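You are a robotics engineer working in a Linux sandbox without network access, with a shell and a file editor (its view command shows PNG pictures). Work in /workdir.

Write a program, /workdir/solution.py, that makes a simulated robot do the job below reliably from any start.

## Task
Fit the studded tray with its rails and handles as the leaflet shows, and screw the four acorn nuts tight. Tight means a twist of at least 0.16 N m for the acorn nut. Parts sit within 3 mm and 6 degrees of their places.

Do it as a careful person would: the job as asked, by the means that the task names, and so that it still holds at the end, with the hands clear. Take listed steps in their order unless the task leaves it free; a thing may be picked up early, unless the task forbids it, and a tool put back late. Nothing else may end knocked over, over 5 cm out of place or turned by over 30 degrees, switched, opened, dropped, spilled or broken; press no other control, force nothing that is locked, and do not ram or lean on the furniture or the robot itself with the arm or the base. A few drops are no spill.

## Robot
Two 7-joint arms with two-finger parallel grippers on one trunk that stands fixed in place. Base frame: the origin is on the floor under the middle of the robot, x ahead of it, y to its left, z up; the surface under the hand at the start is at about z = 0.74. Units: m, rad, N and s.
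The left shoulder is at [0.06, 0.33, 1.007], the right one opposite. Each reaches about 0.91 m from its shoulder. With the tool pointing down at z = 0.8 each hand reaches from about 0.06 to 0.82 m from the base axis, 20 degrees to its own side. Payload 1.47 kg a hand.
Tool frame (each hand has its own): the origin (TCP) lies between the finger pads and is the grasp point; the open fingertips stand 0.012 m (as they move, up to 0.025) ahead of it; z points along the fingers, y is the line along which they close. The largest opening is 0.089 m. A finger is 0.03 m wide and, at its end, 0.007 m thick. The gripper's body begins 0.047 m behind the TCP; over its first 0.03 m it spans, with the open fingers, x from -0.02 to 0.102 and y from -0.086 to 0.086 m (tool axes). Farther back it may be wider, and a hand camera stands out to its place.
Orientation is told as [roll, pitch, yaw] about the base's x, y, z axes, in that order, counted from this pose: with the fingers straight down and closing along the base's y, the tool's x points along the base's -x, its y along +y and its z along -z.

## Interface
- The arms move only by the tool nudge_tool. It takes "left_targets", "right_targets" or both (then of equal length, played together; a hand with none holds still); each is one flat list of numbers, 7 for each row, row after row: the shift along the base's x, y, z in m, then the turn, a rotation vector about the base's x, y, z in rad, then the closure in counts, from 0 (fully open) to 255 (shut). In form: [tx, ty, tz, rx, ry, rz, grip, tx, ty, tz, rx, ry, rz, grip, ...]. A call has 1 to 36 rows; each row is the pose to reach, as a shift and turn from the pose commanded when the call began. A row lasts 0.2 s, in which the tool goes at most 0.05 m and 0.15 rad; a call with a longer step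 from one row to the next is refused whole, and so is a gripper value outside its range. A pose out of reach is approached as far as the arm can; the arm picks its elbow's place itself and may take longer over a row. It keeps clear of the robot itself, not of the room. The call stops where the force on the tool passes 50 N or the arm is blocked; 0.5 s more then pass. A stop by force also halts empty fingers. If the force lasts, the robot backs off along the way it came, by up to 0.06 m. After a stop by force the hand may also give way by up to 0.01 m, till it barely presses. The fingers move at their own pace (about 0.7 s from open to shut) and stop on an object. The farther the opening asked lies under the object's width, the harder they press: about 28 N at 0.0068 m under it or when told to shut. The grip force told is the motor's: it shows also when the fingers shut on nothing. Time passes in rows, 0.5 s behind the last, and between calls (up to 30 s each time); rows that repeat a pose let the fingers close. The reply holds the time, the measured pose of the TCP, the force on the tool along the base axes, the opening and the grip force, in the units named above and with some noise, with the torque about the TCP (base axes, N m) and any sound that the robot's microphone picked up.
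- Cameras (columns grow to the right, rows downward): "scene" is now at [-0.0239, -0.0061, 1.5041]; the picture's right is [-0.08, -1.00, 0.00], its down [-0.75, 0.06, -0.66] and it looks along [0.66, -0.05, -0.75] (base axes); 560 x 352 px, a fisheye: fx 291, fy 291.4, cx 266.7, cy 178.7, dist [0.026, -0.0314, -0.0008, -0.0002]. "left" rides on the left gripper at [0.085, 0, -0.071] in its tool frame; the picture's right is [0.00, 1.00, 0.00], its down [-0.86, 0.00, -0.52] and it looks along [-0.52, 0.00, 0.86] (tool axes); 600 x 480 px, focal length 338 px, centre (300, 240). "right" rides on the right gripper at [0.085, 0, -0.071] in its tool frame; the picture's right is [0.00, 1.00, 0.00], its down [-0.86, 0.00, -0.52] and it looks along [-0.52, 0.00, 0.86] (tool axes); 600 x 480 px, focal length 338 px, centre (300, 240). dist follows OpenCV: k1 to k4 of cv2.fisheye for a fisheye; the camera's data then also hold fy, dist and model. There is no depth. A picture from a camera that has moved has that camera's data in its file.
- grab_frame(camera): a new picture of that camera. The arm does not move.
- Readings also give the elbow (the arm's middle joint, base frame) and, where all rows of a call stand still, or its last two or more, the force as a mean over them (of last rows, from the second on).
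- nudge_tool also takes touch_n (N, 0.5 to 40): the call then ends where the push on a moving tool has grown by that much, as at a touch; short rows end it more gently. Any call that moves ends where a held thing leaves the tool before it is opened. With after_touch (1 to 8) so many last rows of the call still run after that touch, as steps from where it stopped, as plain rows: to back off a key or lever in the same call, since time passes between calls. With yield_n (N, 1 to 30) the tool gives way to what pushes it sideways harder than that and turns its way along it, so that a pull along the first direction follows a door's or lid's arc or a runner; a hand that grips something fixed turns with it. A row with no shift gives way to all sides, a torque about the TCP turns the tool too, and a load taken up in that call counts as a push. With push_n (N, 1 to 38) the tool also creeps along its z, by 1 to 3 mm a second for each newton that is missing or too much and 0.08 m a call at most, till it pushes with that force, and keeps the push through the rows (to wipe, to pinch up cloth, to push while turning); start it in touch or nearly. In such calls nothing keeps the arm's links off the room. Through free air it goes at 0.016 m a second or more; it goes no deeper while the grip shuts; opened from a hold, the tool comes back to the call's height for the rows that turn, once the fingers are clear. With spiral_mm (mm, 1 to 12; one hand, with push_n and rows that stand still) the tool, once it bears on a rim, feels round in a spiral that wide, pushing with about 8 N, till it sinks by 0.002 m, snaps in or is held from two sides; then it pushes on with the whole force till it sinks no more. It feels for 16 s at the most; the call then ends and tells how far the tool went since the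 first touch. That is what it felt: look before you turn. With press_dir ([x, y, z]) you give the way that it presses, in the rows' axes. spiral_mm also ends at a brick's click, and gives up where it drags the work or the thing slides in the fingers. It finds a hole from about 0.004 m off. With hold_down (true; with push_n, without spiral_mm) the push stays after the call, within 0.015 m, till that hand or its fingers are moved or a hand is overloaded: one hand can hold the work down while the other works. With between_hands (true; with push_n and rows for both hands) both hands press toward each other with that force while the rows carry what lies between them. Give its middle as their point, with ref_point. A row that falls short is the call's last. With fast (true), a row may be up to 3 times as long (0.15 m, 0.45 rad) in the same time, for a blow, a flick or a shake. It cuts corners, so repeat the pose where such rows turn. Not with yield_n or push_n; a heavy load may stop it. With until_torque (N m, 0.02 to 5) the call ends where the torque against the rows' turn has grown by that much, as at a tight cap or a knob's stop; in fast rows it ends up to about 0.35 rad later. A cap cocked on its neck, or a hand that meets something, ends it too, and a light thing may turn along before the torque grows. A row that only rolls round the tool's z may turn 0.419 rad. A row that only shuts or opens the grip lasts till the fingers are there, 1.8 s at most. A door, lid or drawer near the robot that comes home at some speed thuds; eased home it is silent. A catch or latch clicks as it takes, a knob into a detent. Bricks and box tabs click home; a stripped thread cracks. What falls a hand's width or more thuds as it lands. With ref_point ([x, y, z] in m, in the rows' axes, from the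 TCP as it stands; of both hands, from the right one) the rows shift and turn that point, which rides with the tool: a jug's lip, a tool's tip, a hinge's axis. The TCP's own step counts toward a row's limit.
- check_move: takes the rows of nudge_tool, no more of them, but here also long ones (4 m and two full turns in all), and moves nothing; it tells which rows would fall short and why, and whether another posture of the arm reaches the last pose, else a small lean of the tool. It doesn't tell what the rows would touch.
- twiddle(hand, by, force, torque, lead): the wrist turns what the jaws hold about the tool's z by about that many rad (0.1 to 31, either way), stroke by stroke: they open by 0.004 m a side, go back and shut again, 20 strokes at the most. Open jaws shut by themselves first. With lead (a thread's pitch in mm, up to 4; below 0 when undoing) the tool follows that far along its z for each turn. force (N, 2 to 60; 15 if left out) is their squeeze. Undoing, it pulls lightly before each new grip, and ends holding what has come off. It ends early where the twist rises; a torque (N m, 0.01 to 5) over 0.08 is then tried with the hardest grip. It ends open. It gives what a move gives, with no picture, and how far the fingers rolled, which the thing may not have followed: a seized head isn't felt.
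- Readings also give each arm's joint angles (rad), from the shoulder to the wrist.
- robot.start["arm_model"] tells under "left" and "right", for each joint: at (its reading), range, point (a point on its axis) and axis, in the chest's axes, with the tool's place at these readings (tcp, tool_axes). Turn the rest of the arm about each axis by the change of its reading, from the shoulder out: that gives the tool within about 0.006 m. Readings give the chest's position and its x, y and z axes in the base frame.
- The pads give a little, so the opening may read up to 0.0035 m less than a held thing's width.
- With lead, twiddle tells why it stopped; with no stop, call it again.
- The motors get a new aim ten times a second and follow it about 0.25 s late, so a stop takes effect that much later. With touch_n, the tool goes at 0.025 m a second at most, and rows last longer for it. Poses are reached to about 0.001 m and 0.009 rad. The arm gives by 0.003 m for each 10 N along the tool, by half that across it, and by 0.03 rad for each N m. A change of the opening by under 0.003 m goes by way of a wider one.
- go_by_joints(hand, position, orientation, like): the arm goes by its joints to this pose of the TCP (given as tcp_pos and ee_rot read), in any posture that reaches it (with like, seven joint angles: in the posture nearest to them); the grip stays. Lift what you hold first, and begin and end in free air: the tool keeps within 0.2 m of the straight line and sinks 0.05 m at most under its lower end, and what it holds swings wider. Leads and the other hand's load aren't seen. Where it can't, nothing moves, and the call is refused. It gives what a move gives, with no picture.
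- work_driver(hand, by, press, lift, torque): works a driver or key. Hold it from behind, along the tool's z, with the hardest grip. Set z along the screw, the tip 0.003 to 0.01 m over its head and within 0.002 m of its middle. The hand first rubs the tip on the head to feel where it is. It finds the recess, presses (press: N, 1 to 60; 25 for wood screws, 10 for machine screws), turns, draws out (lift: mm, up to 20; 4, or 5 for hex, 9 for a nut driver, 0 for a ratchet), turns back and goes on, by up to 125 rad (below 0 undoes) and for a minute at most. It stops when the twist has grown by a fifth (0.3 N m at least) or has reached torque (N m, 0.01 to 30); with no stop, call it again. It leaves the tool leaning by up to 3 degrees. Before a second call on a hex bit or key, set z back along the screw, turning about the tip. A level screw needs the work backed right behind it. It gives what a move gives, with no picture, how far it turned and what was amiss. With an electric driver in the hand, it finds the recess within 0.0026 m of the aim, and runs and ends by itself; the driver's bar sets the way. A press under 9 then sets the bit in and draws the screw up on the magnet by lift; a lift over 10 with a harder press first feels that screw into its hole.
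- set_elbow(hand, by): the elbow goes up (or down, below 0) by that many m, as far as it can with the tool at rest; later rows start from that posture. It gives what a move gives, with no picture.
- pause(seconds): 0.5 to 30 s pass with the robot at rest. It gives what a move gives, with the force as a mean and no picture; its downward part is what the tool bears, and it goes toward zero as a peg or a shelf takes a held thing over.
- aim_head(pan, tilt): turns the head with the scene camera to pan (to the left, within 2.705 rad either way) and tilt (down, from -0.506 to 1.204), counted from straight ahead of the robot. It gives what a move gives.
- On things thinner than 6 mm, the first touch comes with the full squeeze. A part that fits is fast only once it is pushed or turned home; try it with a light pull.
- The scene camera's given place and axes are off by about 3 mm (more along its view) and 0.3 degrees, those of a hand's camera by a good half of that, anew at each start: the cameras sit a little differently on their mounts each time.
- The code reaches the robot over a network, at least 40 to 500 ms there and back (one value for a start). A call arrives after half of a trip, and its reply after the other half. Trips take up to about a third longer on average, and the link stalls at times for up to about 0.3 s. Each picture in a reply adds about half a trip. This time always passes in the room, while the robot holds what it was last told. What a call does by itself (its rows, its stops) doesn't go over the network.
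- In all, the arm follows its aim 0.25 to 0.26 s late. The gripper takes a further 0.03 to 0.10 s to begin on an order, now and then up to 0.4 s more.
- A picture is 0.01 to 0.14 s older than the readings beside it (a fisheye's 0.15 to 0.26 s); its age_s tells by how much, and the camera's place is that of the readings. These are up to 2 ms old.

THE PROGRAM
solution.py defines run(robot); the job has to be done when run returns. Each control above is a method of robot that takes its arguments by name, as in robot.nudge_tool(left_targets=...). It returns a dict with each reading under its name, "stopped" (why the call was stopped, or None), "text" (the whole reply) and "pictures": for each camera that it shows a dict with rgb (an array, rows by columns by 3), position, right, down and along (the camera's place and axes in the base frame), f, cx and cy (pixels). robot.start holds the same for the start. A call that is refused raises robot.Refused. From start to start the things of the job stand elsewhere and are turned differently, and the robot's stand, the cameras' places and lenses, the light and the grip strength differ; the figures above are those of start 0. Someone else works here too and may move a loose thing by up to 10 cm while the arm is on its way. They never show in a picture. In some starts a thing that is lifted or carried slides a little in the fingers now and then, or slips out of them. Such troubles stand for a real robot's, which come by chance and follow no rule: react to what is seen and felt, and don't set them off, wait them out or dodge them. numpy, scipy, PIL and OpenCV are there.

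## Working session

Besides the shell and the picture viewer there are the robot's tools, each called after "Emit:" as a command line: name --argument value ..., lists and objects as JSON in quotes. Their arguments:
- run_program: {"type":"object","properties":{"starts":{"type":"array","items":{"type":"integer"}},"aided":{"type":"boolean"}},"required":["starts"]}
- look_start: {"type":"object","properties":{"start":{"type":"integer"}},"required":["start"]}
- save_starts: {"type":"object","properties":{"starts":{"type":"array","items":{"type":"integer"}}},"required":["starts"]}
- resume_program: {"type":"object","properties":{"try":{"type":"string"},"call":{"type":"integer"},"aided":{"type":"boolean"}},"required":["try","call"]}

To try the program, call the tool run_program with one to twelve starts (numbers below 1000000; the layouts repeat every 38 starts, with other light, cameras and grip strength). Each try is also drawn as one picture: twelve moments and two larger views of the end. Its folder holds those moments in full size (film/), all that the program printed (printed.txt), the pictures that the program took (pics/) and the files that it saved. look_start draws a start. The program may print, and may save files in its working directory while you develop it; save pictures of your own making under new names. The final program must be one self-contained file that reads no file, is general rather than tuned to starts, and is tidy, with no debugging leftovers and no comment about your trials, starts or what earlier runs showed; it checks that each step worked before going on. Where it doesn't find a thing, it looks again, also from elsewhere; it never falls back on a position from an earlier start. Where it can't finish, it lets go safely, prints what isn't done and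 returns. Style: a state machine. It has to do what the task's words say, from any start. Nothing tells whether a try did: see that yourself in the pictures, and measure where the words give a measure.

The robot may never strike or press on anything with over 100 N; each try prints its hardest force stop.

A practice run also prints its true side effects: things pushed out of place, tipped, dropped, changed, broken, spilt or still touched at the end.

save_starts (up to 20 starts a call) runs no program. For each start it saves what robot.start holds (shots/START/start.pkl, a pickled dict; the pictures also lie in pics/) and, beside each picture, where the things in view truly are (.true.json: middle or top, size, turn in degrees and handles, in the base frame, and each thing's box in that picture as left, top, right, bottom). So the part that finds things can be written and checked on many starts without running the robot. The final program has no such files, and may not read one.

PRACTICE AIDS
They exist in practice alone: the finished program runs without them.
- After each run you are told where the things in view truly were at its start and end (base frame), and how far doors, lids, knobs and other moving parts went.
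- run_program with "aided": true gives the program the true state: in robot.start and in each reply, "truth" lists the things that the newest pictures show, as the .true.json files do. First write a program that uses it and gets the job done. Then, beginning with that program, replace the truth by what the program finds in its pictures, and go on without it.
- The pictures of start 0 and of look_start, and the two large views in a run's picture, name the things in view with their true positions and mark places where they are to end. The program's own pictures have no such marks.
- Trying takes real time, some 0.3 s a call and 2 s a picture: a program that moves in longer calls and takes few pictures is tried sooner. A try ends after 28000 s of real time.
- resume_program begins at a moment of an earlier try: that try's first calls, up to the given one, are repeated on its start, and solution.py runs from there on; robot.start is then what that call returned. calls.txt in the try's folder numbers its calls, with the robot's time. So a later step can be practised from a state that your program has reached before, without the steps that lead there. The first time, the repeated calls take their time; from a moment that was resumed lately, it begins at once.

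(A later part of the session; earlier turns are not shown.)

View /workdir/tmp/v.png

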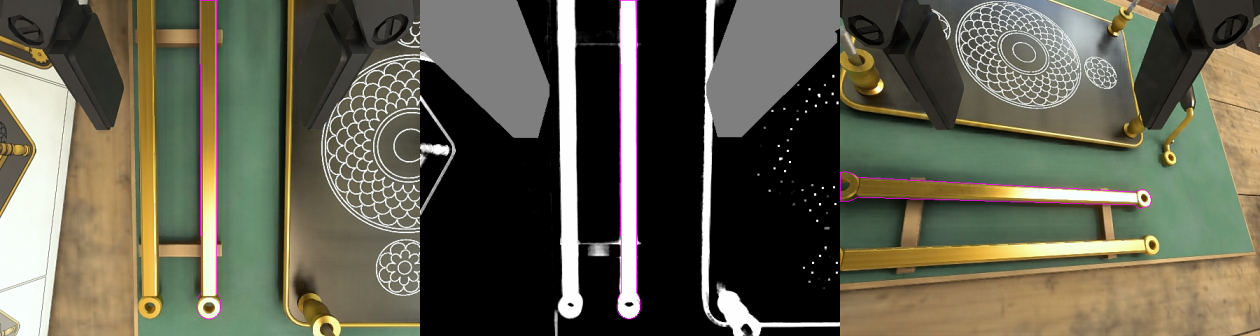

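```bash
cd /workdir && wc -l src/*.py && cat build.sh && cat src/a_geometry.py src/c_arm.py
```

```text
  194 src/a_geometry.py
  400 src/b_vision.py
  158 src/c_arm.py
   27 src/collect.py
  160 src/core.py
   97 src/d_terrain.py
   43 src/dev.py
  175 src/e_planner.py
  445 src/f_job.py
   14 src/test1.py
 1713 total
#!/bin/bash
# ./build.sh dev : with logging;  ./build.sh : final
cd /workdir
if [ "$1" = dev ]; then cat src/[a-z]_*.py src/dev.py $2 > solution.py; else cat src/[a-z]_*.py | grep -v '#DEV$' > solution.py; fi
python -m py_compile solution.py && wc -l solution.py
"""Fits the studded tray with balusters, rails and handles, and screws its four acorn nuts tight."""
import collections
import contextlib
import copy
import functools
import itertools

import cv2
import numpy as np
from scipy.optimize import least_squares
from scipy.spatial import ConvexHull
from scipy.spatial.transform import Rotation

MM = 0.001
UP = np.array([0.0, 0.0, 1.0])
LEVEL = [(1.0, 0.0, 0.0), (0.0, 1.0, 0.0)]
TOOL_DOWN = np.diag([-1.0, 1.0, -1.0])
TABLE, FELT, RACK, TRAY_FLOOR, STUD_TOP = 0.740, 0.752, 0.760, 0.763, 0.816
STUDS = np.array([[120, 72, 0], [120, -72, 0], [-120, -72, 0], [-120, 72, 0]]) * MM


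class Trouble(Exception):
    """A step did not work out."""


# ---------------------------------------------------------------- geometry

def unit(v):
    v = np.asarray(v, float)
    return v / np.maximum(np.linalg.norm(v, axis=-1, keepdims=True), 1e-12)


def dot(a, b):
    return np.sum(a * b, axis=-1)


def square_to(v, axis):
    return unit(v - dot(v, axis)[..., None] * axis)


def angle_between(a, b):
    return np.arccos(np.clip(dot(a, b), -1, 1))


def lean(a, b):
    """The shortest rotation from one direction to another."""
    return unit(np.cross(a, b)) * angle_between(a, b)


def heading(angle):
    return np.array([np.cos(angle), np.sin(angle), 0.0])


def azimuth(v):
    return np.arctan2(v[1], v[0])


def wrap(angle):
    return (angle + np.pi) % (2 * np.pi) - np.pi


def apart(a, b):
    return np.hypot(a[0] - b[0], a[1] - b[1])


def turn(vector):
    return cv2.Rodrigues(np.asarray(vector, float))[0]


def rotvec(matrix):
    return Rotation.from_matrix(matrix).as_rotvec()


def circle(count):
    return np.arange(count) * 2 * np.pi / count


def tool_axes(side, pitch=0.0):
    """Tool pointing down with its camera toward the azimuth side; a positive pitch raises the camera."""
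    return turn(UP * (side + np.pi)) @ turn([0.0, pitch, 0.0]) @ TOOL_DOWN


# ---------------------------------------------------------------- shapes: lists of convex pieces, given in mm

def lathe(*profile, x=0.0):
    return np.array([[x + r * np.cos(a), r * np.sin(a), z] for z, r in profile for a in circle(20)]) * MM


def block(xs, ys, zs):
    return np.array(list(itertools.product(xs, ys, zs))) * MM


def rod(a, b, radius):
    along = unit(np.subtract(b, a))
    across = unit(np.cross(along, [0.1, 0.2, 1.0]))
    return np.array([end + radius * turn(along * t) @ across for end in (a, b) for t in circle(12)]) * MM


def wire(path, radius):
    return [rod(a, b, radius) for a, b in zip(path, path[1:])]


def eyes(x):
    return [lathe((-4, 8.7), (4, 8.7), x=s * x) for s in (1, -1)]


def rounded(x, y, z, radius):
    centres = [(x - radius, y - radius), (radius - x, y - radius), (radius - x, radius - y), (x - radius, radius - y)]
    path = [[*centre, z] + radius * heading((k + t) * np.pi / 2) for k, centre in enumerate(centres) for t in (0, 0.5, 1)]
    return path + path[:1]


def gripper(gap):
    """The fingers with their links, then the body, its back box and the camera, in the tool frame."""
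    y, tip = gap / MM / 2, np.interp(gap, [0.03, 0.06, 0.089], [25, 21, 12])
    pieces = []
    for s in (1, -1):
        finger = [(y, tip), (y + 7, tip), (y + 12, tip - 22), (y + 19, tip - 45), (y, tip - 50)]
        link = [(y + 19, tip - 45), (y + 52, tip - 72), (50, -80), (y, tip - 50)]
        pieces += [np.array([[x, s * a, b] for a, b in outline for x in (-half, half)]) * MM
                   for outline, half in ((finger, 15), (link, 10))]
    body = np.vstack([block((-20, 20), (-52, 52), (-47,)), block((-40, 40), (-53, 53), (-150, -290))])
    return pieces + [body, block((-54, -20), (-20, 20), (-120, -85)), block((66, 102), (-22, 22), (-90, -55))]


OUTLINE = {
    'baluster': [lathe((-14, 9), (-11.5, 9), (-9.8, 6)), lathe((14, 9), (11.5, 9), (9.8, 6)),
                 lathe((-10, 6), (10, 6)), lathe((-7.5, 6), (-3.5, 8.2), (0, 8.75), (3.5, 8.2), (7.5, 6))],
    'nut': [lathe((-15, 7.5), (-10, 7.5)), lathe((-11, 7.5), (-9.5, 12), (2, 11.8), (6.5, 10), (11, 2.5)),
            lathe((10.5, 2.3), (12.7, 3.6), (15, 1.5))],
    'rail': eyes(120) + [block((-114, 114), (-5.7, 5.7), (-4, 4))],
    'handle': eyes(72) + [piece for s in (1, -1) for piece in
                          wire([(s * 66, 0, -1), (s * 52.5, 0, 1), (s * 45, 0, 18), (s * 37.5, 0, 34), (s * 28.5, 0, 38.3)], 3)],
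    'barrel': [rod((-28, 0, 38.3), (28, 0, 38.3), 7.7)],
    'tumbler': [lathe((0, 18), (58, 24.5))],
    'rim': wire([23.3 * heading(a) + 57.5 * UP for a in np.linspace(0, 2 * np.pi, 13)], 1.5),
    'tray': [block((-133, 133), (-85, 85), (0,))],
    'board': [block((-176, 176), (-296, 296), (0,))],
}
BULK = {
    'handle': OUTLINE['barrel'],
    'tray': wire(rounded(135, 87, 3, 14), 2.5) + [lathe((53, 3)) + stud for stud in STUDS],
    'board': [block((-180, 180), (-300, 300), (0,))] + [block((100, 180), (s * 79, s * 91), (8,)) for s in (1, -1)]
             + [lathe((9, 2.5)) + np.array([x, y, 0]) * MM for x in (-102, 42) for y in (-190, 190)],
}


class Thing:
    """A kind of thing at a pose; its outline is what shows in the colour it is found by."""

    def __init__(self, kind, p, R=np.eye(3)):
        self.kind, self.p, self.R = kind, np.array(p, float), R
        self.score = self.cover = 0.0

    def moved(self, shift=0.0, rotation=(0, 0, 0)):
        return Thing(self.kind, self.p + shift, turn(rotation) @ self.R)

    def outline(self):
        return [piece @ self.R.T + self.p for piece in OUTLINE[self.kind]]

    def solid(self):
        return self.outline() + [piece @ self.R.T + self.p for piece in BULK.get(self.kind, [])]

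    def local(self, p):
        return (p - self.p) @ self.R

    def carried(self, p, R):
        """This thing, given in a frame, as seen from outside when that frame has the pose p, R."""
        return Thing(self.kind, p + R @ self.p, R @ self.R)

    def within(self, p, R):
        return Thing(self.kind, (self.p - p) @ R, R.T @ self.R)

    def frame_at(self, goal):
        """The pose of this thing's frame that brings the thing to the goal."""
        R = goal.R @ self.R.T
        return goal.p - R @ self.p, R

    @property
    def foot(self):
        return min(piece[:, 2].min() for piece in self.solid())

    @property
    def tilt(self):
        return float(angle_between(self.R[:, 2], UP))

    def resting(self, level):
        return self.moved(UP * (level - self.foot))


SEATS = ([Thing('baluster', stud + 14 * MM * UP) for stud in STUDS]
         + [Thing('rail', np.array([0, y, 32]) * MM) for y in (72, -72)]
         + [Thing('handle', np.array([x, 0, 40]) * MM, turn(UP * np.pi / 2)) for x in (120, -120)]
         + [Thing('nut', stud + 59 * MM * UP, turn(UP * np.pi / 2)) for stud in STUDS])


# ---------------------------------------------------------------- the arms

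class Link:
    """The robot with its latest readings."""

    def __init__(self, robot):
        self.robot, self.state = robot, robot.start

    def call(self, control, **arguments):
        try:
            reply = getattr(self.robot, control)(**arguments)
        except self.robot.Refused as refusal:
            raise Trouble(f'{control} was refused: {refusal}') from refusal
        if 'left_tcp_pos' in reply:
            self.state = reply
        trace(self, control, arguments, reply)  #DEV
        return reply


class Arm:
    """One arm; its mount holds the corrections to its camera's place and axes and to its own place."""

    OPEN = 0.089
    UPPER, FORE, FORE_DIP, WRIST_OUT, WRIST_BACK = 0.2977, 0.351, 0.222, 0.076, 0.247

    def __init__(self, link, name):
        self.link, self.name, self.side = link, name, 1 if name == 'left' else -1
        self.shoulder = np.add(link.state['chest position'], link.state['arm_model'][name]['point'][0])
        self.mount, self.gap = np.zeros(9), self.OPEN

    def reading(self, key):
        return np.array(self.link.state[f'{self.name}_{key}'], float)

    @property
    def p(self):
        return self.reading('tcp_pos') + self.mount[6:]

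    @property
    def R(self):
        return Rotation.from_euler('xyz', self.reading('ee_rot')).as_matrix() @ TOOL_DOWN

    @property
    def width(self):
        return float(self.reading('gripper_width'))

    @property
    def holding(self):
        return self.width > self.gap + 4 * MM

    def posture(self, p, R):
        """For tool poses, with the elbow up: the wrist's place, the bend and roll there, and the hand's twist."""
        x, z = R[..., 0], R[..., 2]
        out = unit((p - self.shoulder) * [1, 1, 0])
        for _ in range(4):
            wrist = p - self.WRIST_BACK * z - self.WRIST_OUT * out
            along = unit(wrist - self.shoulder)
            stretch = np.clip(dot(wrist - self.shoulder, along), 0.1, self.UPPER + self.FORE - 1e-4)[..., None]
            dip = np.arccos((stretch ** 2 + self.FORE ** 2 - self.UPPER ** 2) / (2 * stretch * self.FORE)) + self.FORE_DIP
            fore = np.cos(dip) * along - np.sin(dip) * square_to(UP, along)
            out = square_to(fore, z)
        twist = np.arctan2(dot(np.cross(out, x), z), dot(out, x))
        return wrist, angle_between(fore, z), angle_between(out, square_to(UP, fore)), twist

    def ease(self, p, R):
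        """How far inside its limits the arm is at tool poses: 1 is comfortable, below 0 out of reach."""
        wrist, bend, roll, twist = self.posture(p, R)
        stretch = np.linalg.norm(wrist - self.shoulder, axis=-1)
        margins = [(0.638 - stretch) / 0.05, (stretch - 0.2) / 0.05, (2.65 - abs(twist)) / 0.4, (bend - 0.2) / 0.5,
                   (2.3 - bend) / 0.3, (1.9 - roll) / 0.5, (wrist[..., 0] - 0.14) / 0.05, (wrist[..., 2] - 0.83) / 0.02,
                   (self.side * wrist[..., 1] + 0.2) / 0.05]
        return np.minimum(np.min(margins, axis=0), 1.0)

    def route(self, *waypoints, step=0.04, swing=0.13):
        """Row poses through the waypoints; the hand turns the way round that keeps it off its stop."""
        p0, R0 = self.p, self.R
        joint = -self.side * self.reading('joint angles')[6]
        twist = joint + wrap(self.posture(p0, R0)[3] - joint)
        poses = []
        for p1, R1 in waypoints:
            tip = lean(R0[:, 2], R1[:, 2])
            roll = rotvec((turn(tip) @ R0).T @ R1)[2]
            goal = self.posture(p1, R1)[3]
            if apart(p0, p1) > 0.05 or abs(roll) > 0.5:
                roll += 2 * np.pi * np.round((goal - twist - roll) / (2 * np.pi))
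                twist = goal
            count = int(max(np.linalg.norm(p1 - p0) / step, np.hypot(roll, np.linalg.norm(tip)) / swing)) + 1
            poses += [(p0 + s * (p1 - p0), turn(s * tip) @ R0 @ turn(s * roll * UP)) for s in np.arange(1, count + 1) / count]
            p0, R0 = p1, R1
        return poses

    def play(self, poses, gaps=None, **options):
        """One call of rows; returns why it stopped, if it did."""
        gaps = gaps or [self.gap] * len(poses)
        self.gap, p0, R0 = gaps[-1], self.p, self.R
        rows = [[*(p - p0), *rotvec(R @ R0.T), np.clip(255 * (1 - gap / self.OPEN), 0, 255)] for (p, R), gap in zip(poses, gaps)]
        return self.link.call('nudge_tool', **{f'{self.name}_targets': np.ravel(rows).tolist()}, **options)['stopped']

    def follow(self, poses):
        for k in range(0, len(poses), 20):
            lead = self.route(poses[k], step=0.048, swing=0.145)
            stopped = 'it is far off its way' if len(lead) > 6 else self.play(lead + (poses + poses[-1:])[k + 1:k + 21])
            if stopped:
                raise Trouble(f'the {self.name} arm was stopped: {stopped}')
        if np.linalg.norm(self.p - poses[-1][0]) > 0.02:
            raise Trouble(f'the {self.name} arm fell short')

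    def go(self, *waypoints):
        self.follow(self.route(*waypoints))

    def settle(self, p, R, within=0.7 * MM):
        for _ in range(4):
            slant = np.linalg.norm(rotvec(R @ self.R.T))
            if apart(self.p, p) < within and abs(self.p[2] - p[2]) < 3 * within and slant < 7 * within:
                return
            self.play(self.route((p, R)))
        if np.linalg.norm(self.p - p) > 3 * MM:
            raise Trouble(f'the {self.name} arm cannot hold its pose')

    def creep(self, p, R, force):
        """Goes straight to a pose, slowly; tells whether a touch ended the move."""
        return bool(self.play(self.route((p, R), step=max(0.005, np.linalg.norm(p - self.p) / 35)), touch_n=force))

    def lower(self, z):
        return self.creep(np.append(self.p[:2], z), self.R, 2.5)

    def press(self, poses):
        """Presses lightly down while passing over the poses; returns how far the hand sank."""
        z = self.p[2]
        self.play([(np.append(p[:2], z), R) for p, R in poses], push_n=4, press_dir=[0, 0, -1])
        return z - self.p[2]

    def grip(self, gap):
        self.play([(self.p, self.R)], [gap])

    def look(self):
        view = View(self.link.call('grab_frame', camera=self.name)['pictures'][self.name], self)  #DEV
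        view.truth, view.read = TRUTH[0], {k: v for k, v in self.link.state.items() if k.startswith(('left_', 'right_', 'clock'))}  #DEV
        return view  #DEV
        return View(self.link.call('grab_frame', camera=self.name)['pictures'][self.name], self)

    @property
    def parking(self):
        return np.array([0.46, 0.55 * self.side, 1.03]), tool_axes(0.3 * self.side)

    def raise_elbow(self):
        """Brings an elbow that has swung aside back up; an arm that has swung right over starts again from its parking pose."""
        for _ in range(2):
            if abs(self.reading('joint angles')[2]) > 0.6:
                self.link.call('set_elbow', hand=self.name, by=0.2)
        joints = self.reading('joint angles')
        if abs(joints[2]) > 1.5 or abs(joints[4]) > 2.3 or joints[5] < 0:
            note('  UNTANGLE', joints)  #DEV
            p, R = self.parking
            self.play(self.route((np.append(self.p[:2], max(self.p[2], p[2])), self.R)))
            self.link.call('go_by_joints', hand=self.name, position=p.tolist(), like=[0, 0.2, 0, 1.7, 0, 1.4, 0],
                           orientation=Rotation.from_matrix(R @ TOOL_DOWN).as_euler('xyz').tolist())
```

```bash
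cd /workdir && cat src/b_vision.py
```

```text
# ---------------------------------------------------------------- pictures

def fill(image, outlines, value):
    for points in outlines:
        cv2.fillConvexPoly(image, cv2.convexHull(np.round(np.clip(points, -3e4, 3e4) * 16).astype(np.int32)), value, shift=4)
    return image


def ramp(image, low, high):
    return np.float32(np.clip((image - low) / (high - low), 0, 1))


def disc(size):
    return cv2.getStructuringElement(cv2.MORPH_ELLIPSE, (size, size))


def most(mask, otherwise):
    return mask if np.count_nonzero(mask) > 3000 else otherwise


class View:
    """A picture as layers of evidence from -1 to 1, with a mask of what the gripper leaves in sight."""

    def __init__(self, picture, arm=None):
        self.picture, self.arm = picture, arm
        self.f, self.centre = picture['f'], np.array([picture['cx'], picture['cy']], float)
        rgb = picture['rgb']
        if picture.get('dist') is not None:
            lens = np.array([[self.f, 0, picture['cx']], [0, picture['fy'], picture['cy']], [0, 0, 1]])
            plain = np.array([[self.f, 0, picture['cx']], [0, self.f, picture['cy']], [0, 0, 1]])
            rgb = cv2.fisheye.undistortImage(rgb, lens, np.array(picture['dist'], float), Knew=plain)
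        self.grey = rgb.mean(axis=2, dtype=np.float32)
        red, green, blue = cv2.split(np.log(cv2.GaussianBlur(np.float32(rgb), (0, 0), 0.6) + 6))
        felt = ramp(green - red, 0, 0.1) * ramp(green - blue, 0.1, 0.18) * ramp(green, 3.3, 3.7)
        lit = most(felt > 0.9, self.grey >= np.median(self.grey))
        cast = np.clip(np.median((green - blue)[lit]) - 0.27, -0.06, 0.06)
        around = np.maximum(np.log(cv2.medianBlur(rgb[..., 1].copy(), 61) + 6.0), np.median(green[lit]))
        spare = np.clip(np.log(255) - around, 0.25, 0.72)
        gleam = cv2.morphologyEx(ramp((green - around) / spare, 0.35, 1), cv2.MORPH_OPEN, np.ones((3, 3)))
        brass = cv2.morphologyEx(2 * ramp(green - blue - cast + 1.2 * gleam, 0.46, 0.78) - 1, cv2.MORPH_CLOSE, disc(3))
        brown = most((red - green > 0.1) & (green - blue - cast > 0.28) & (green > np.median(green[lit]) - 0.4), lit)
        wood = ramp(green - np.median(green[brown]), -0.65, -0.45)
        for hue in (red - green, green - blue):
            wood = wood * ramp(np.abs(hue - np.median(hue[brown])), 0.14, 0.08)
        self.layers = {'felt': felt - wood, 'other': 1 - 2 * np.minimum(felt + wood, 1), 'brass': brass, 'grey': self.grey}
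        self.seen = np.ones_like(self.grey)
        self.place(arm.mount if arm else np.zeros(9))
        if arm:
            self.hide([piece @ arm.R.T + arm.p for piece in gripper(arm.width)[:4]], 6)

    def place(self, mount):
        """Corrects the camera's given pose by a shift and a turn in its own axes, and by the arm's own offset."""
        given = np.array([self.picture[axis] for axis in ('right', 'down', 'along')], float)
        self.position = self.picture['position'] + mount[:3] @ given + mount[6:]
        self.axes = turn(mount[3:6]) @ given

    def project(self, points):
        local = (points - self.position) @ self.axes.T
        return self.centre + self.f * local[..., :2] / np.maximum(local[..., 2:], 0.01)

    def land(self, pixels, z):
        rays = np.concatenate([(pixels - self.centre) / self.f, np.ones_like(pixels[..., :1])], -1) @ self.axes
        return self.position + rays * (z - self.position[2]) / rays[..., 2:]

    def hide(self, pieces, margin):
        mask = fill(np.zeros(self.seen.shape, np.uint8), [self.project(piece) for piece in pieces], 1)
        self.seen = self.seen * (1 - cv2.dilate(mask, np.ones((2 * margin + 1,) * 2, np.uint8)))

    def without(self, things):
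        view = copy.copy(self)
        view.hide([piece for thing in things for piece in thing.outline()], 2)
        return view

    def blanked(self, area):
        """This view with no brass where it shows an area of the table, which is given as a map."""
        view, pixels = copy.copy(self), np.dstack(np.indices(self.seen.shape)[::-1])
        view.layers = dict(self.layers, brass=np.where(SPACE.lookup(area, self.land(pixels, TABLE)), -1, self.layers['brass']))
        return view


class Grid:
    """A map of the table around a place, with rows along y and columns along x."""

    def __init__(self, middle, half, cell):
        self.middle, self.half, self.cell = np.array(middle[:2]), np.array(half), cell
        self.corner = self.middle - self.half
        self.size = tuple(round(2 * h / cell) for h in half)

    def cells(self, points):
        return (points[..., :2] - self.corner) / self.cell

    def point(self, row, column):
        return np.append(self.corner + self.cell * np.array([column, row]), 0.0)

    def points(self):
        rows, columns = np.indices(self.size[::-1])
        return np.dstack([self.corner + self.cell * np.dstack([columns, rows]), 0 * rows])

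    def lookup(self, values, points):
        cells = np.clip(np.int32(self.cells(points) + 0.5), 0, np.subtract(self.size, 1))
        return values[cells[..., 1], cells[..., 0]]

    def evidence(self, views, layer, z, doubt=0.6):
        total = weight = 0
        for view in views:
            pixels = np.float32([[150, 100], [450, 100], [450, 300], [150, 300]])
            warp = cv2.getPerspectiveTransform(pixels, np.float32(self.cells(view.land(pixels, z))))
            total = total + cv2.warpPerspective(view.layers[layer] * view.seen, warp, self.size)
            weight = weight + cv2.warpPerspective(view.seen, warp, self.size)
        return total / (weight + doubt)


SPACE = Grid((0.6, 0.0), (0.5, 0.8), MM)


# ---------------------------------------------------------------- finding things

COLOURS = {'board': 'felt', 'tray': 'other', 'barrel': 'other', 'tumbler': 'other'}


class Match:
    """Compares a thing's outline with the evidence near a place, in the nearest views that show it."""

    def __init__(self, views, thing, slack, count=6):
        self.patches = []
        points = np.vstack(thing.outline())
        for view in sorted(views, key=lambda view: np.linalg.norm(thing.p - view.position)):
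            pixel = np.linalg.norm(thing.p - view.position) / view.f
            pixels = view.project(points)
            low = np.int32(np.maximum(pixels.min(0) - slack / pixel, 0))
            high = np.int32(np.minimum(pixels.max(0) + slack / pixel, view.seen.shape[::-1]))
            area = np.s_[low[1]:high[1], low[0]:high[0]]
            if len(self.patches) < count and min(high - low) > slack / pixel and view.seen[area].mean() > 0.15:
                zoom = int(np.clip(400 / np.sqrt(np.prod(high - low)), 1, 3))
                colour = view.layers[COLOURS.get(thing.kind, 'brass')]
                layers = cv2.resize(cv2.merge([colour[area] * view.seen[area], view.seen[area]]), None, fx=zoom, fy=zoom)
                self.patches.append((view, low, zoom, layers, (pixel / zoom / MM) ** 2))
        self.ray = unit(sum((unit(view.position - thing.p) for view, *_ in self.patches), 0.01 * UP))

    def rate(self, thing):
        """Sets the thing's score, the evidence under it in square mm, and its cover, the mean of that evidence."""
        sums, outline = np.zeros(2), thing.outline()
        points, cuts = np.vstack(outline), np.cumsum([len(piece) for piece in outline[:-1]], dtype=int)
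        for view, low, zoom, layers, scale in self.patches:
            mask = fill(np.zeros(layers.shape[:2], np.uint8), np.split((view.project(points) - low + 0.5) * zoom - 0.5, cuts), 1)
            sums += np.array(cv2.mean(layers, mask)[:2]) * cv2.countNonZero(mask) * scale
        thing.score, thing.cover = sums[0], sums[0] / (sums[1] + 100)
        return thing

    def fit(self, thing, shifts, turns, steps):
        """Climbs by shifts along, and turns about, the given directions, in shrinking steps of so many mm."""
        best = self.rate(thing)
        points = np.vstack(thing.outline()) - thing.p
        moves = [(np.array(way), 0 * UP) for way in shifts]
        moves += [(0 * UP, axis / (0.7 * np.linalg.norm(np.cross(points, axis), axis=1).max())) for axis in turns]
        for step in steps:
            for _ in range(12):
                before = best
                for shift, rotation in moves:
                    for d in (step * MM, -step * MM):
                        trial = self.rate(best.moved(d * shift, d * rotation))
                        if trial.score > best.score:
                            best = trial
                            break
                if best is before:
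                    break
        return best


SMALL = ('baluster', 'nut')
RESTS = {'baluster': (0, 90), 'nut': (0, 52, 90, 134), 'rail': (0,), 'handle': (0, 92), 'tray': (0,), 'board': (0,)}


def rests(kind, step, tilts=None):
    """The ways a thing can stand or lie, about step rad apart in yaw."""
    for tilt in np.radians(tilts or RESTS[kind]):
        one_way = kind in SMALL and not tilt
        span = 2 * np.pi if tilt and kind != 'baluster' else np.pi
        for yaw in [0.0] if one_way else np.arange(0, span - 1e-6, span / round(span / step)):
            yield turn(UP * yaw) @ turn([tilt, 0, 0] if kind == 'handle' else [0, tilt, 0])


def sweep(views, grid, free, shapes, count):
    """Slides the shapes' outlines over the map and returns them at the places that show the most brass."""
    slices, best, which = {}, np.full(grid.size[::-1], -1, np.float32), np.zeros(grid.size[::-1], int)
    for index, shape in enumerate(shapes):
        points = []
        for piece in shape.outline():
            ends = piece[:len(piece) // 2].mean(0), piece[len(piece) // 2:].mean(0)
            points += list(np.linspace(*ends, 3 + 2 * int(apart(*ends) / 0.04))[1::2])
        score = 0
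        for point in points:
            level = round(point[2] / 0.004)
            if level not in slices:
                slices[level] = cv2.dilate(grid.evidence(views, 'brass', level * 0.004), np.ones((3, 3)))
            shift = np.float32([[1, 0, -round(point[0] / grid.cell)], [0, 1, -round(point[1] / grid.cell)]])
            score = score + cv2.warpAffine(slices[level], shift, grid.size, flags=cv2.INTER_NEAREST, borderValue=-1)
        score = cv2.blur(score / len(points), (3, 3))
        which[score > best] = index
        best = np.maximum(best, score)
    found, best = [], np.where(free, best, -1)
    while len(found) < count and best.max() > 0:
        row, column = np.unravel_index(best.argmax(), best.shape)
        found.append(shapes[which[row, column]].moved(grid.point(row, column)))
        cv2.circle(best, (int(column), int(row)), int(0.018 / grid.cell), -1.0, -1)
    return found


def find_slab(views, grid, kind, z):
    """Finds the board or the tray as the rectangle that holds the most of its colour."""
    evidence, best = grid.evidence(views, COLOURS[kind], z, 0.3), None
    for R in rests(kind, 0.06):
        slab = Thing(kind, z * UP, R)
        half = int(np.abs(slab.outline()[0][:, :2]).max() / grid.cell) + 1
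        kernel = fill(np.zeros((2 * half + 1,) * 2, np.float32), [slab.outline()[0][:, :2] / grid.cell + half], 1)
        scores = cv2.filter2D(evidence, -1, kernel / kernel.sum(), borderType=cv2.BORDER_CONSTANT)
        slab = slab.moved(grid.point(*np.unravel_index(scores.argmax(), scores.shape)))
        slab.score = scores.max()
        best = slab if best is None or slab.score > best.score else best
    return Match(views, best, 0.03, len(views)).fit(best, LEVEL, [UP], (4, 2, 1))


def find_tumblers(views, grid, area):
    """The round things of a tumbler's size in an area of the map."""
    radius = np.hypot(*np.mgrid[-11:12, -11:12]) * grid.cell
    inside, around = np.float32(radius < 0.023), np.float32(abs(radius - 0.037) < 0.006)
    kernel = inside / inside.sum() - around / around.sum()
    scores, tumblers = cv2.filter2D(grid.evidence(views, 'other', 0.785), -1, kernel) * area, []
    while scores.max() > 0.75:
        row, column = np.unravel_index(scores.argmax(), scores.shape)
        guess = Thing('tumbler', grid.point(row, column) + TABLE * UP)
        body = Match(views, guess, 0.015).fit(guess, LEVEL, [], (3, 1.5))
        if body.cover > 0.6:
            rim = Thing('rim', body.p)
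            tumblers.append(Thing('tumbler', Match(views, rim, 0.01).fit(rim, LEVEL, [], (2, 1)).p))
        cv2.circle(scores, (int(column), int(row)), 11, 0.0, -1)
    return tumblers


def find_clutter(views, board):
    """A map of heights for what stands around the board: tumblers, low things, and wide ones behind it that lean back."""
    grid = Grid(SPACE.middle, SPACE.half, 4 * MM)
    x, y, _ = np.moveaxis(board.local(grid.points()), -1, 0)
    behind, beside = (x > 0.19) & (abs(y) < 0.32), (x > -0.15) & (abs(y) > 0.31)
    tumblers = find_tumblers(views, grid, beside)
    views = [view.without(tumblers) for view in views]
    low, wide = (cv2.morphologyEx(np.uint8(area & (cv2.blur(grid.evidence(views, 'other', z), (3, 3)) > 0.2)),
                                  cv2.MORPH_OPEN, disc(size))
                 for area, z, size in ((beside, 0.785, 7), (behind, 0.745, 19)))
    depth = np.cumsum(cv2.dilate(wide, disc(5)), axis=1) * grid.cell
    heights = np.maximum(np.minimum(TABLE + 3 * depth, 1.05), np.where(cv2.dilate(low, disc(3)), 0.802, TABLE))
    heights = cv2.resize(np.float32(heights), SPACE.size, interpolation=cv2.INTER_NEAREST)
    return fill(heights, [SPACE.cells(tumbler.outline()[0]) for tumbler in tumblers], 0.8)


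RINGS = [(0, (62.7, 65.2), 20), (0, (24.1, 27.1), 8), (0, (12.0,), 6), (92.3, (21.6,), 8), (-92.3, (21.6,), 8)]


def centre_on_rings(view, tray, reach):
    grid = Grid(tray.p, np.full(2, 0.07 + reach), 0.5 * MM)
    floor = grid.evidence([view], 'grey', TRAY_FLOOR, 0.01)
    lines = np.minimum(cv2.morphologyEx(floor, cv2.MORPH_TOPHAT, np.ones((7, 7))), 60)
    radius = np.hypot(*np.mgrid[-138:139, -138:139]) / 2
    kernel = sum(np.exp(-((radius - r) / 0.9) ** 2) / np.sqrt(r) for x, radii, _ in RINGS if not x for r in radii)
    scores = cv2.filter2D(lines, -1, kernel - cv2.GaussianBlur(kernel, (0, 0), 4))[140:-140, 140:-140]
    place = grid.point(*np.add(np.unravel_index(scores.argmax(), scores.shape), 140))
    return Thing('tray', place + TRAY_FLOOR * UP, tray.R)


def ring_marks(view, tray, reach):
    """Pixels on the rings engraved in the tray's floor, each with its ring's place and radius."""
    marks = []
    for x, radii, sectors in RINGS:
        span = 1.25 + (reach if x else 1.5)
        offsets = np.arange(-span, span + 0.1, 0.25)
        for middle in circle(sectors):
            rays = np.array([heading(middle + a) for a in np.linspace(-2, 2, 11) / sectors])
            points = (x * heading(0) + np.add.outer(offsets, radii)[..., None, None] * rays) * MM @ tray.R.T + tray.p
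            pixels = np.float32(view.project(points)).reshape(len(offsets), -1, 2)
            if cv2.remap(view.seen, pixels, None, cv2.INTER_NEAREST).min() < 1:
                continue
            profile = cv2.remap(view.grey, pixels, None, cv2.INTER_CUBIC).mean(axis=1)
            ridge = profile[5:-5] - (profile[:-10] + profile[10:]) / 2
            k = ridge.argmax()
            if 0 < k < len(ridge) - 1 and ridge[k] > 12:
                before, peak, after = ridge[k - 1:k + 2]
                offset = offsets[k + 5] + 0.125 * (before - after) / (before - 2 * peak + after)
                point = (x * heading(0) + (radii[0] + offset) * heading(middle)) * MM @ tray.R.T + tray.p
                marks.append([*view.project(point), x, radii[0]])
    return np.reshape(marks, (-1, 4))


def fit_rings(sightings, tray, arms=()):
    """Fits the tray's pose, and the camera mounts of the given arms, to pairs of a view and its ring marks.

    The tray's score counts the marks that agree, its cover those of them on the rosettes, which give its yaw.
    """
    spread = np.repeat([2 * MM, 0.002, 1 * MM], 3)

    def posed(values):
        for arm, mount in zip(arms, values[3:].reshape(-1, 9)):
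            arm.mount = mount * spread
        for view, _ in sightings:
            view.place(view.arm.mount)
        return tray.moved(np.append(values[:2], 0) * MM, UP * values[2] * 0.01)

    def misses(values):
        pose, errors = posed(values), [0.01 * values[:3], 0.25 * values[3:]]
        for view, marks in sightings:
            local = pose.local(view.land(marks[:, :2], TRAY_FLOOR)) / MM
            errors.append(np.hypot(local[:, 0] - marks[:, 2], local[:, 1]) - marks[:, 3])
        return np.concatenate(errors)

    values = np.concatenate([np.zeros(3)] + [arm.mount / spread for arm in arms])
    for scale in (1.0, 0.3):
        values = least_squares(misses, values, loss='cauchy', f_scale=scale).x
    agree = np.abs(misses(values)[len(values):]) < 0.4
    result = posed(values)
    result.score, result.cover = agree.sum(), np.count_nonzero(np.vstack([marks for _, marks in sightings])[agree, 2])
    return result


def sight_tray(view, tray, reach=0.012):
    """The tray as this one view shows it, with the ring marks."""
    tray = centre_on_rings(view, tray, reach)
    for span in (4.0, 1.5):
        marks = ring_marks(view, tray, span)
        tray = fit_rings([(view, marks)], tray)
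    return tray, marks


def levels_under(thing, board, tray):
    """The heights of the surfaces that a thing may rest on."""
    x, y, _ = board.local(thing.p)
    off_board = max(abs(x) - 0.18, abs(y) - 0.3)
    if np.all(np.abs(tray.local(thing.p)[:2]) < [0.135, 0.087]):
        return [TRAY_FLOOR]
    if thing.kind == 'rail' and 0.1 < x < 0.18 and abs(y) < 0.04:
        return [RACK]
    return [FELT] * bool(off_board < 0.005) + [TABLE] * bool(off_board > -0.005)


def identify(views, near, levels, steps):
    """Which small part lies at the place of a guess, and how."""
    match = Match(views, Thing('nut', near.p), 0.02)
    guesses = []
    for level in levels:
        middle = match.fit(Thing('nut', near.p).resting(level - 0.002), LEVEL, [], (4, 2)).p
        for kind in SMALL:
            for tilt in RESTS[kind]:
                ways = [match.rate(Thing(kind, middle, R).resting(level)) for R in rests(kind, 0.5, [tilt])]
                ways.sort(key=lambda way: -way.score)
                guesses += [match.fit(way, LEVEL, [], steps[:2]) for way in ways[:2 * len(steps) ** 2]]
    guesses.sort(key=lambda guess: -guess.score)
    fits = [match.fit(guess, LEVEL, [UP] * (guess.tilt > 0.1), steps) for guess in guesses[:6]]
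    return max(fits, key=lambda fit: fit.score * (1.01 if fit.tilt < 0.1 else 1))


def refine(views, thing, levels, steps):
    """Fits a long part as resting level, or askew if that fits clearly better."""
    match = Match(views, thing, 0.015, 8)
    along = unit(thing.R[:, 0] * [1, 1, 0])
    across = np.cross(UP, along)
    askew = match.fit(thing, [across, match.ray, along], [UP, across] + [along] * (thing.kind == 'handle'), steps)
    roll = np.arctan2(-askew.R[:, 2] @ across, askew.R[2, 2])
    R = turn(UP * azimuth(askew.R[:, 0])) @ turn([np.sign(roll) * np.radians(RESTS['handle'][int(abs(roll) > 0.8)]), 0, 0])
    fits = [match.fit(Thing(thing.kind, askew.p, R).resting(z), [across, along], [UP], steps) for z in levels]
    level = max(fits, key=lambda fit: fit.score)
    return askew if askew.cover > level.cover + (0.12 if thing.kind == 'rail' else 0.05) else level


def recognise(views, guess, levels, steps):
    return (identify if guess.kind in SMALL else refine)(views, guess, levels, steps)


def plausible(thing, views):
    if thing.kind != 'handle':
        return thing.cover > (0.5 if thing.kind == 'rail' else 0.2)
    barrel = Thing('barrel', thing.p, thing.R)
    return thing.cover > 0.2 and Match(views, barrel, 0.01).rate(barrel).cover > 0.1


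def find_parts(views, board, tray, clutter, known):
    """The loose parts in the views: the long ones first, then the small ones among what these leave unexplained."""
    grid = Grid(board.p + [0.02, 0, 0], (0.28, 0.52), 2 * MM)
    free = (SPACE.lookup(clutter, grid.points()) < FELT) & (board.local(grid.points())[..., 0] > -0.24)
    behind = cv2.dilate(np.uint8(clutter > 0.83), np.ones((15, 61)))
    found, views = [], [view.without(known).blanked(behind) for view in views]
    for kind, step, levels, count in (('rail', 0.04, (TABLE, FELT, RACK), 4), ('handle', 0.09, (TABLE, FELT, TRAY_FLOOR), 6),
                                      ('baluster', 1.6, (TABLE, FELT, TRAY_FLOOR), 20)):
        shapes = [Thing(kind, 0 * UP, R).resting(z) for R in rests(kind, step) for z in levels]
        for guess in sweep(views, grid, free, shapes, count):
            if Match(views, guess, 0.01).rate(guess).cover > -0.3:
                thing = recognise(views, guess, levels_under(guess, board, tray), (1.5,) if kind == 'baluster' else (3, 1.5, 0.7))
                if plausible(thing, views):
                    found.append(thing)
                    views = [view.without([thing]) for view in views]
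    return found
```

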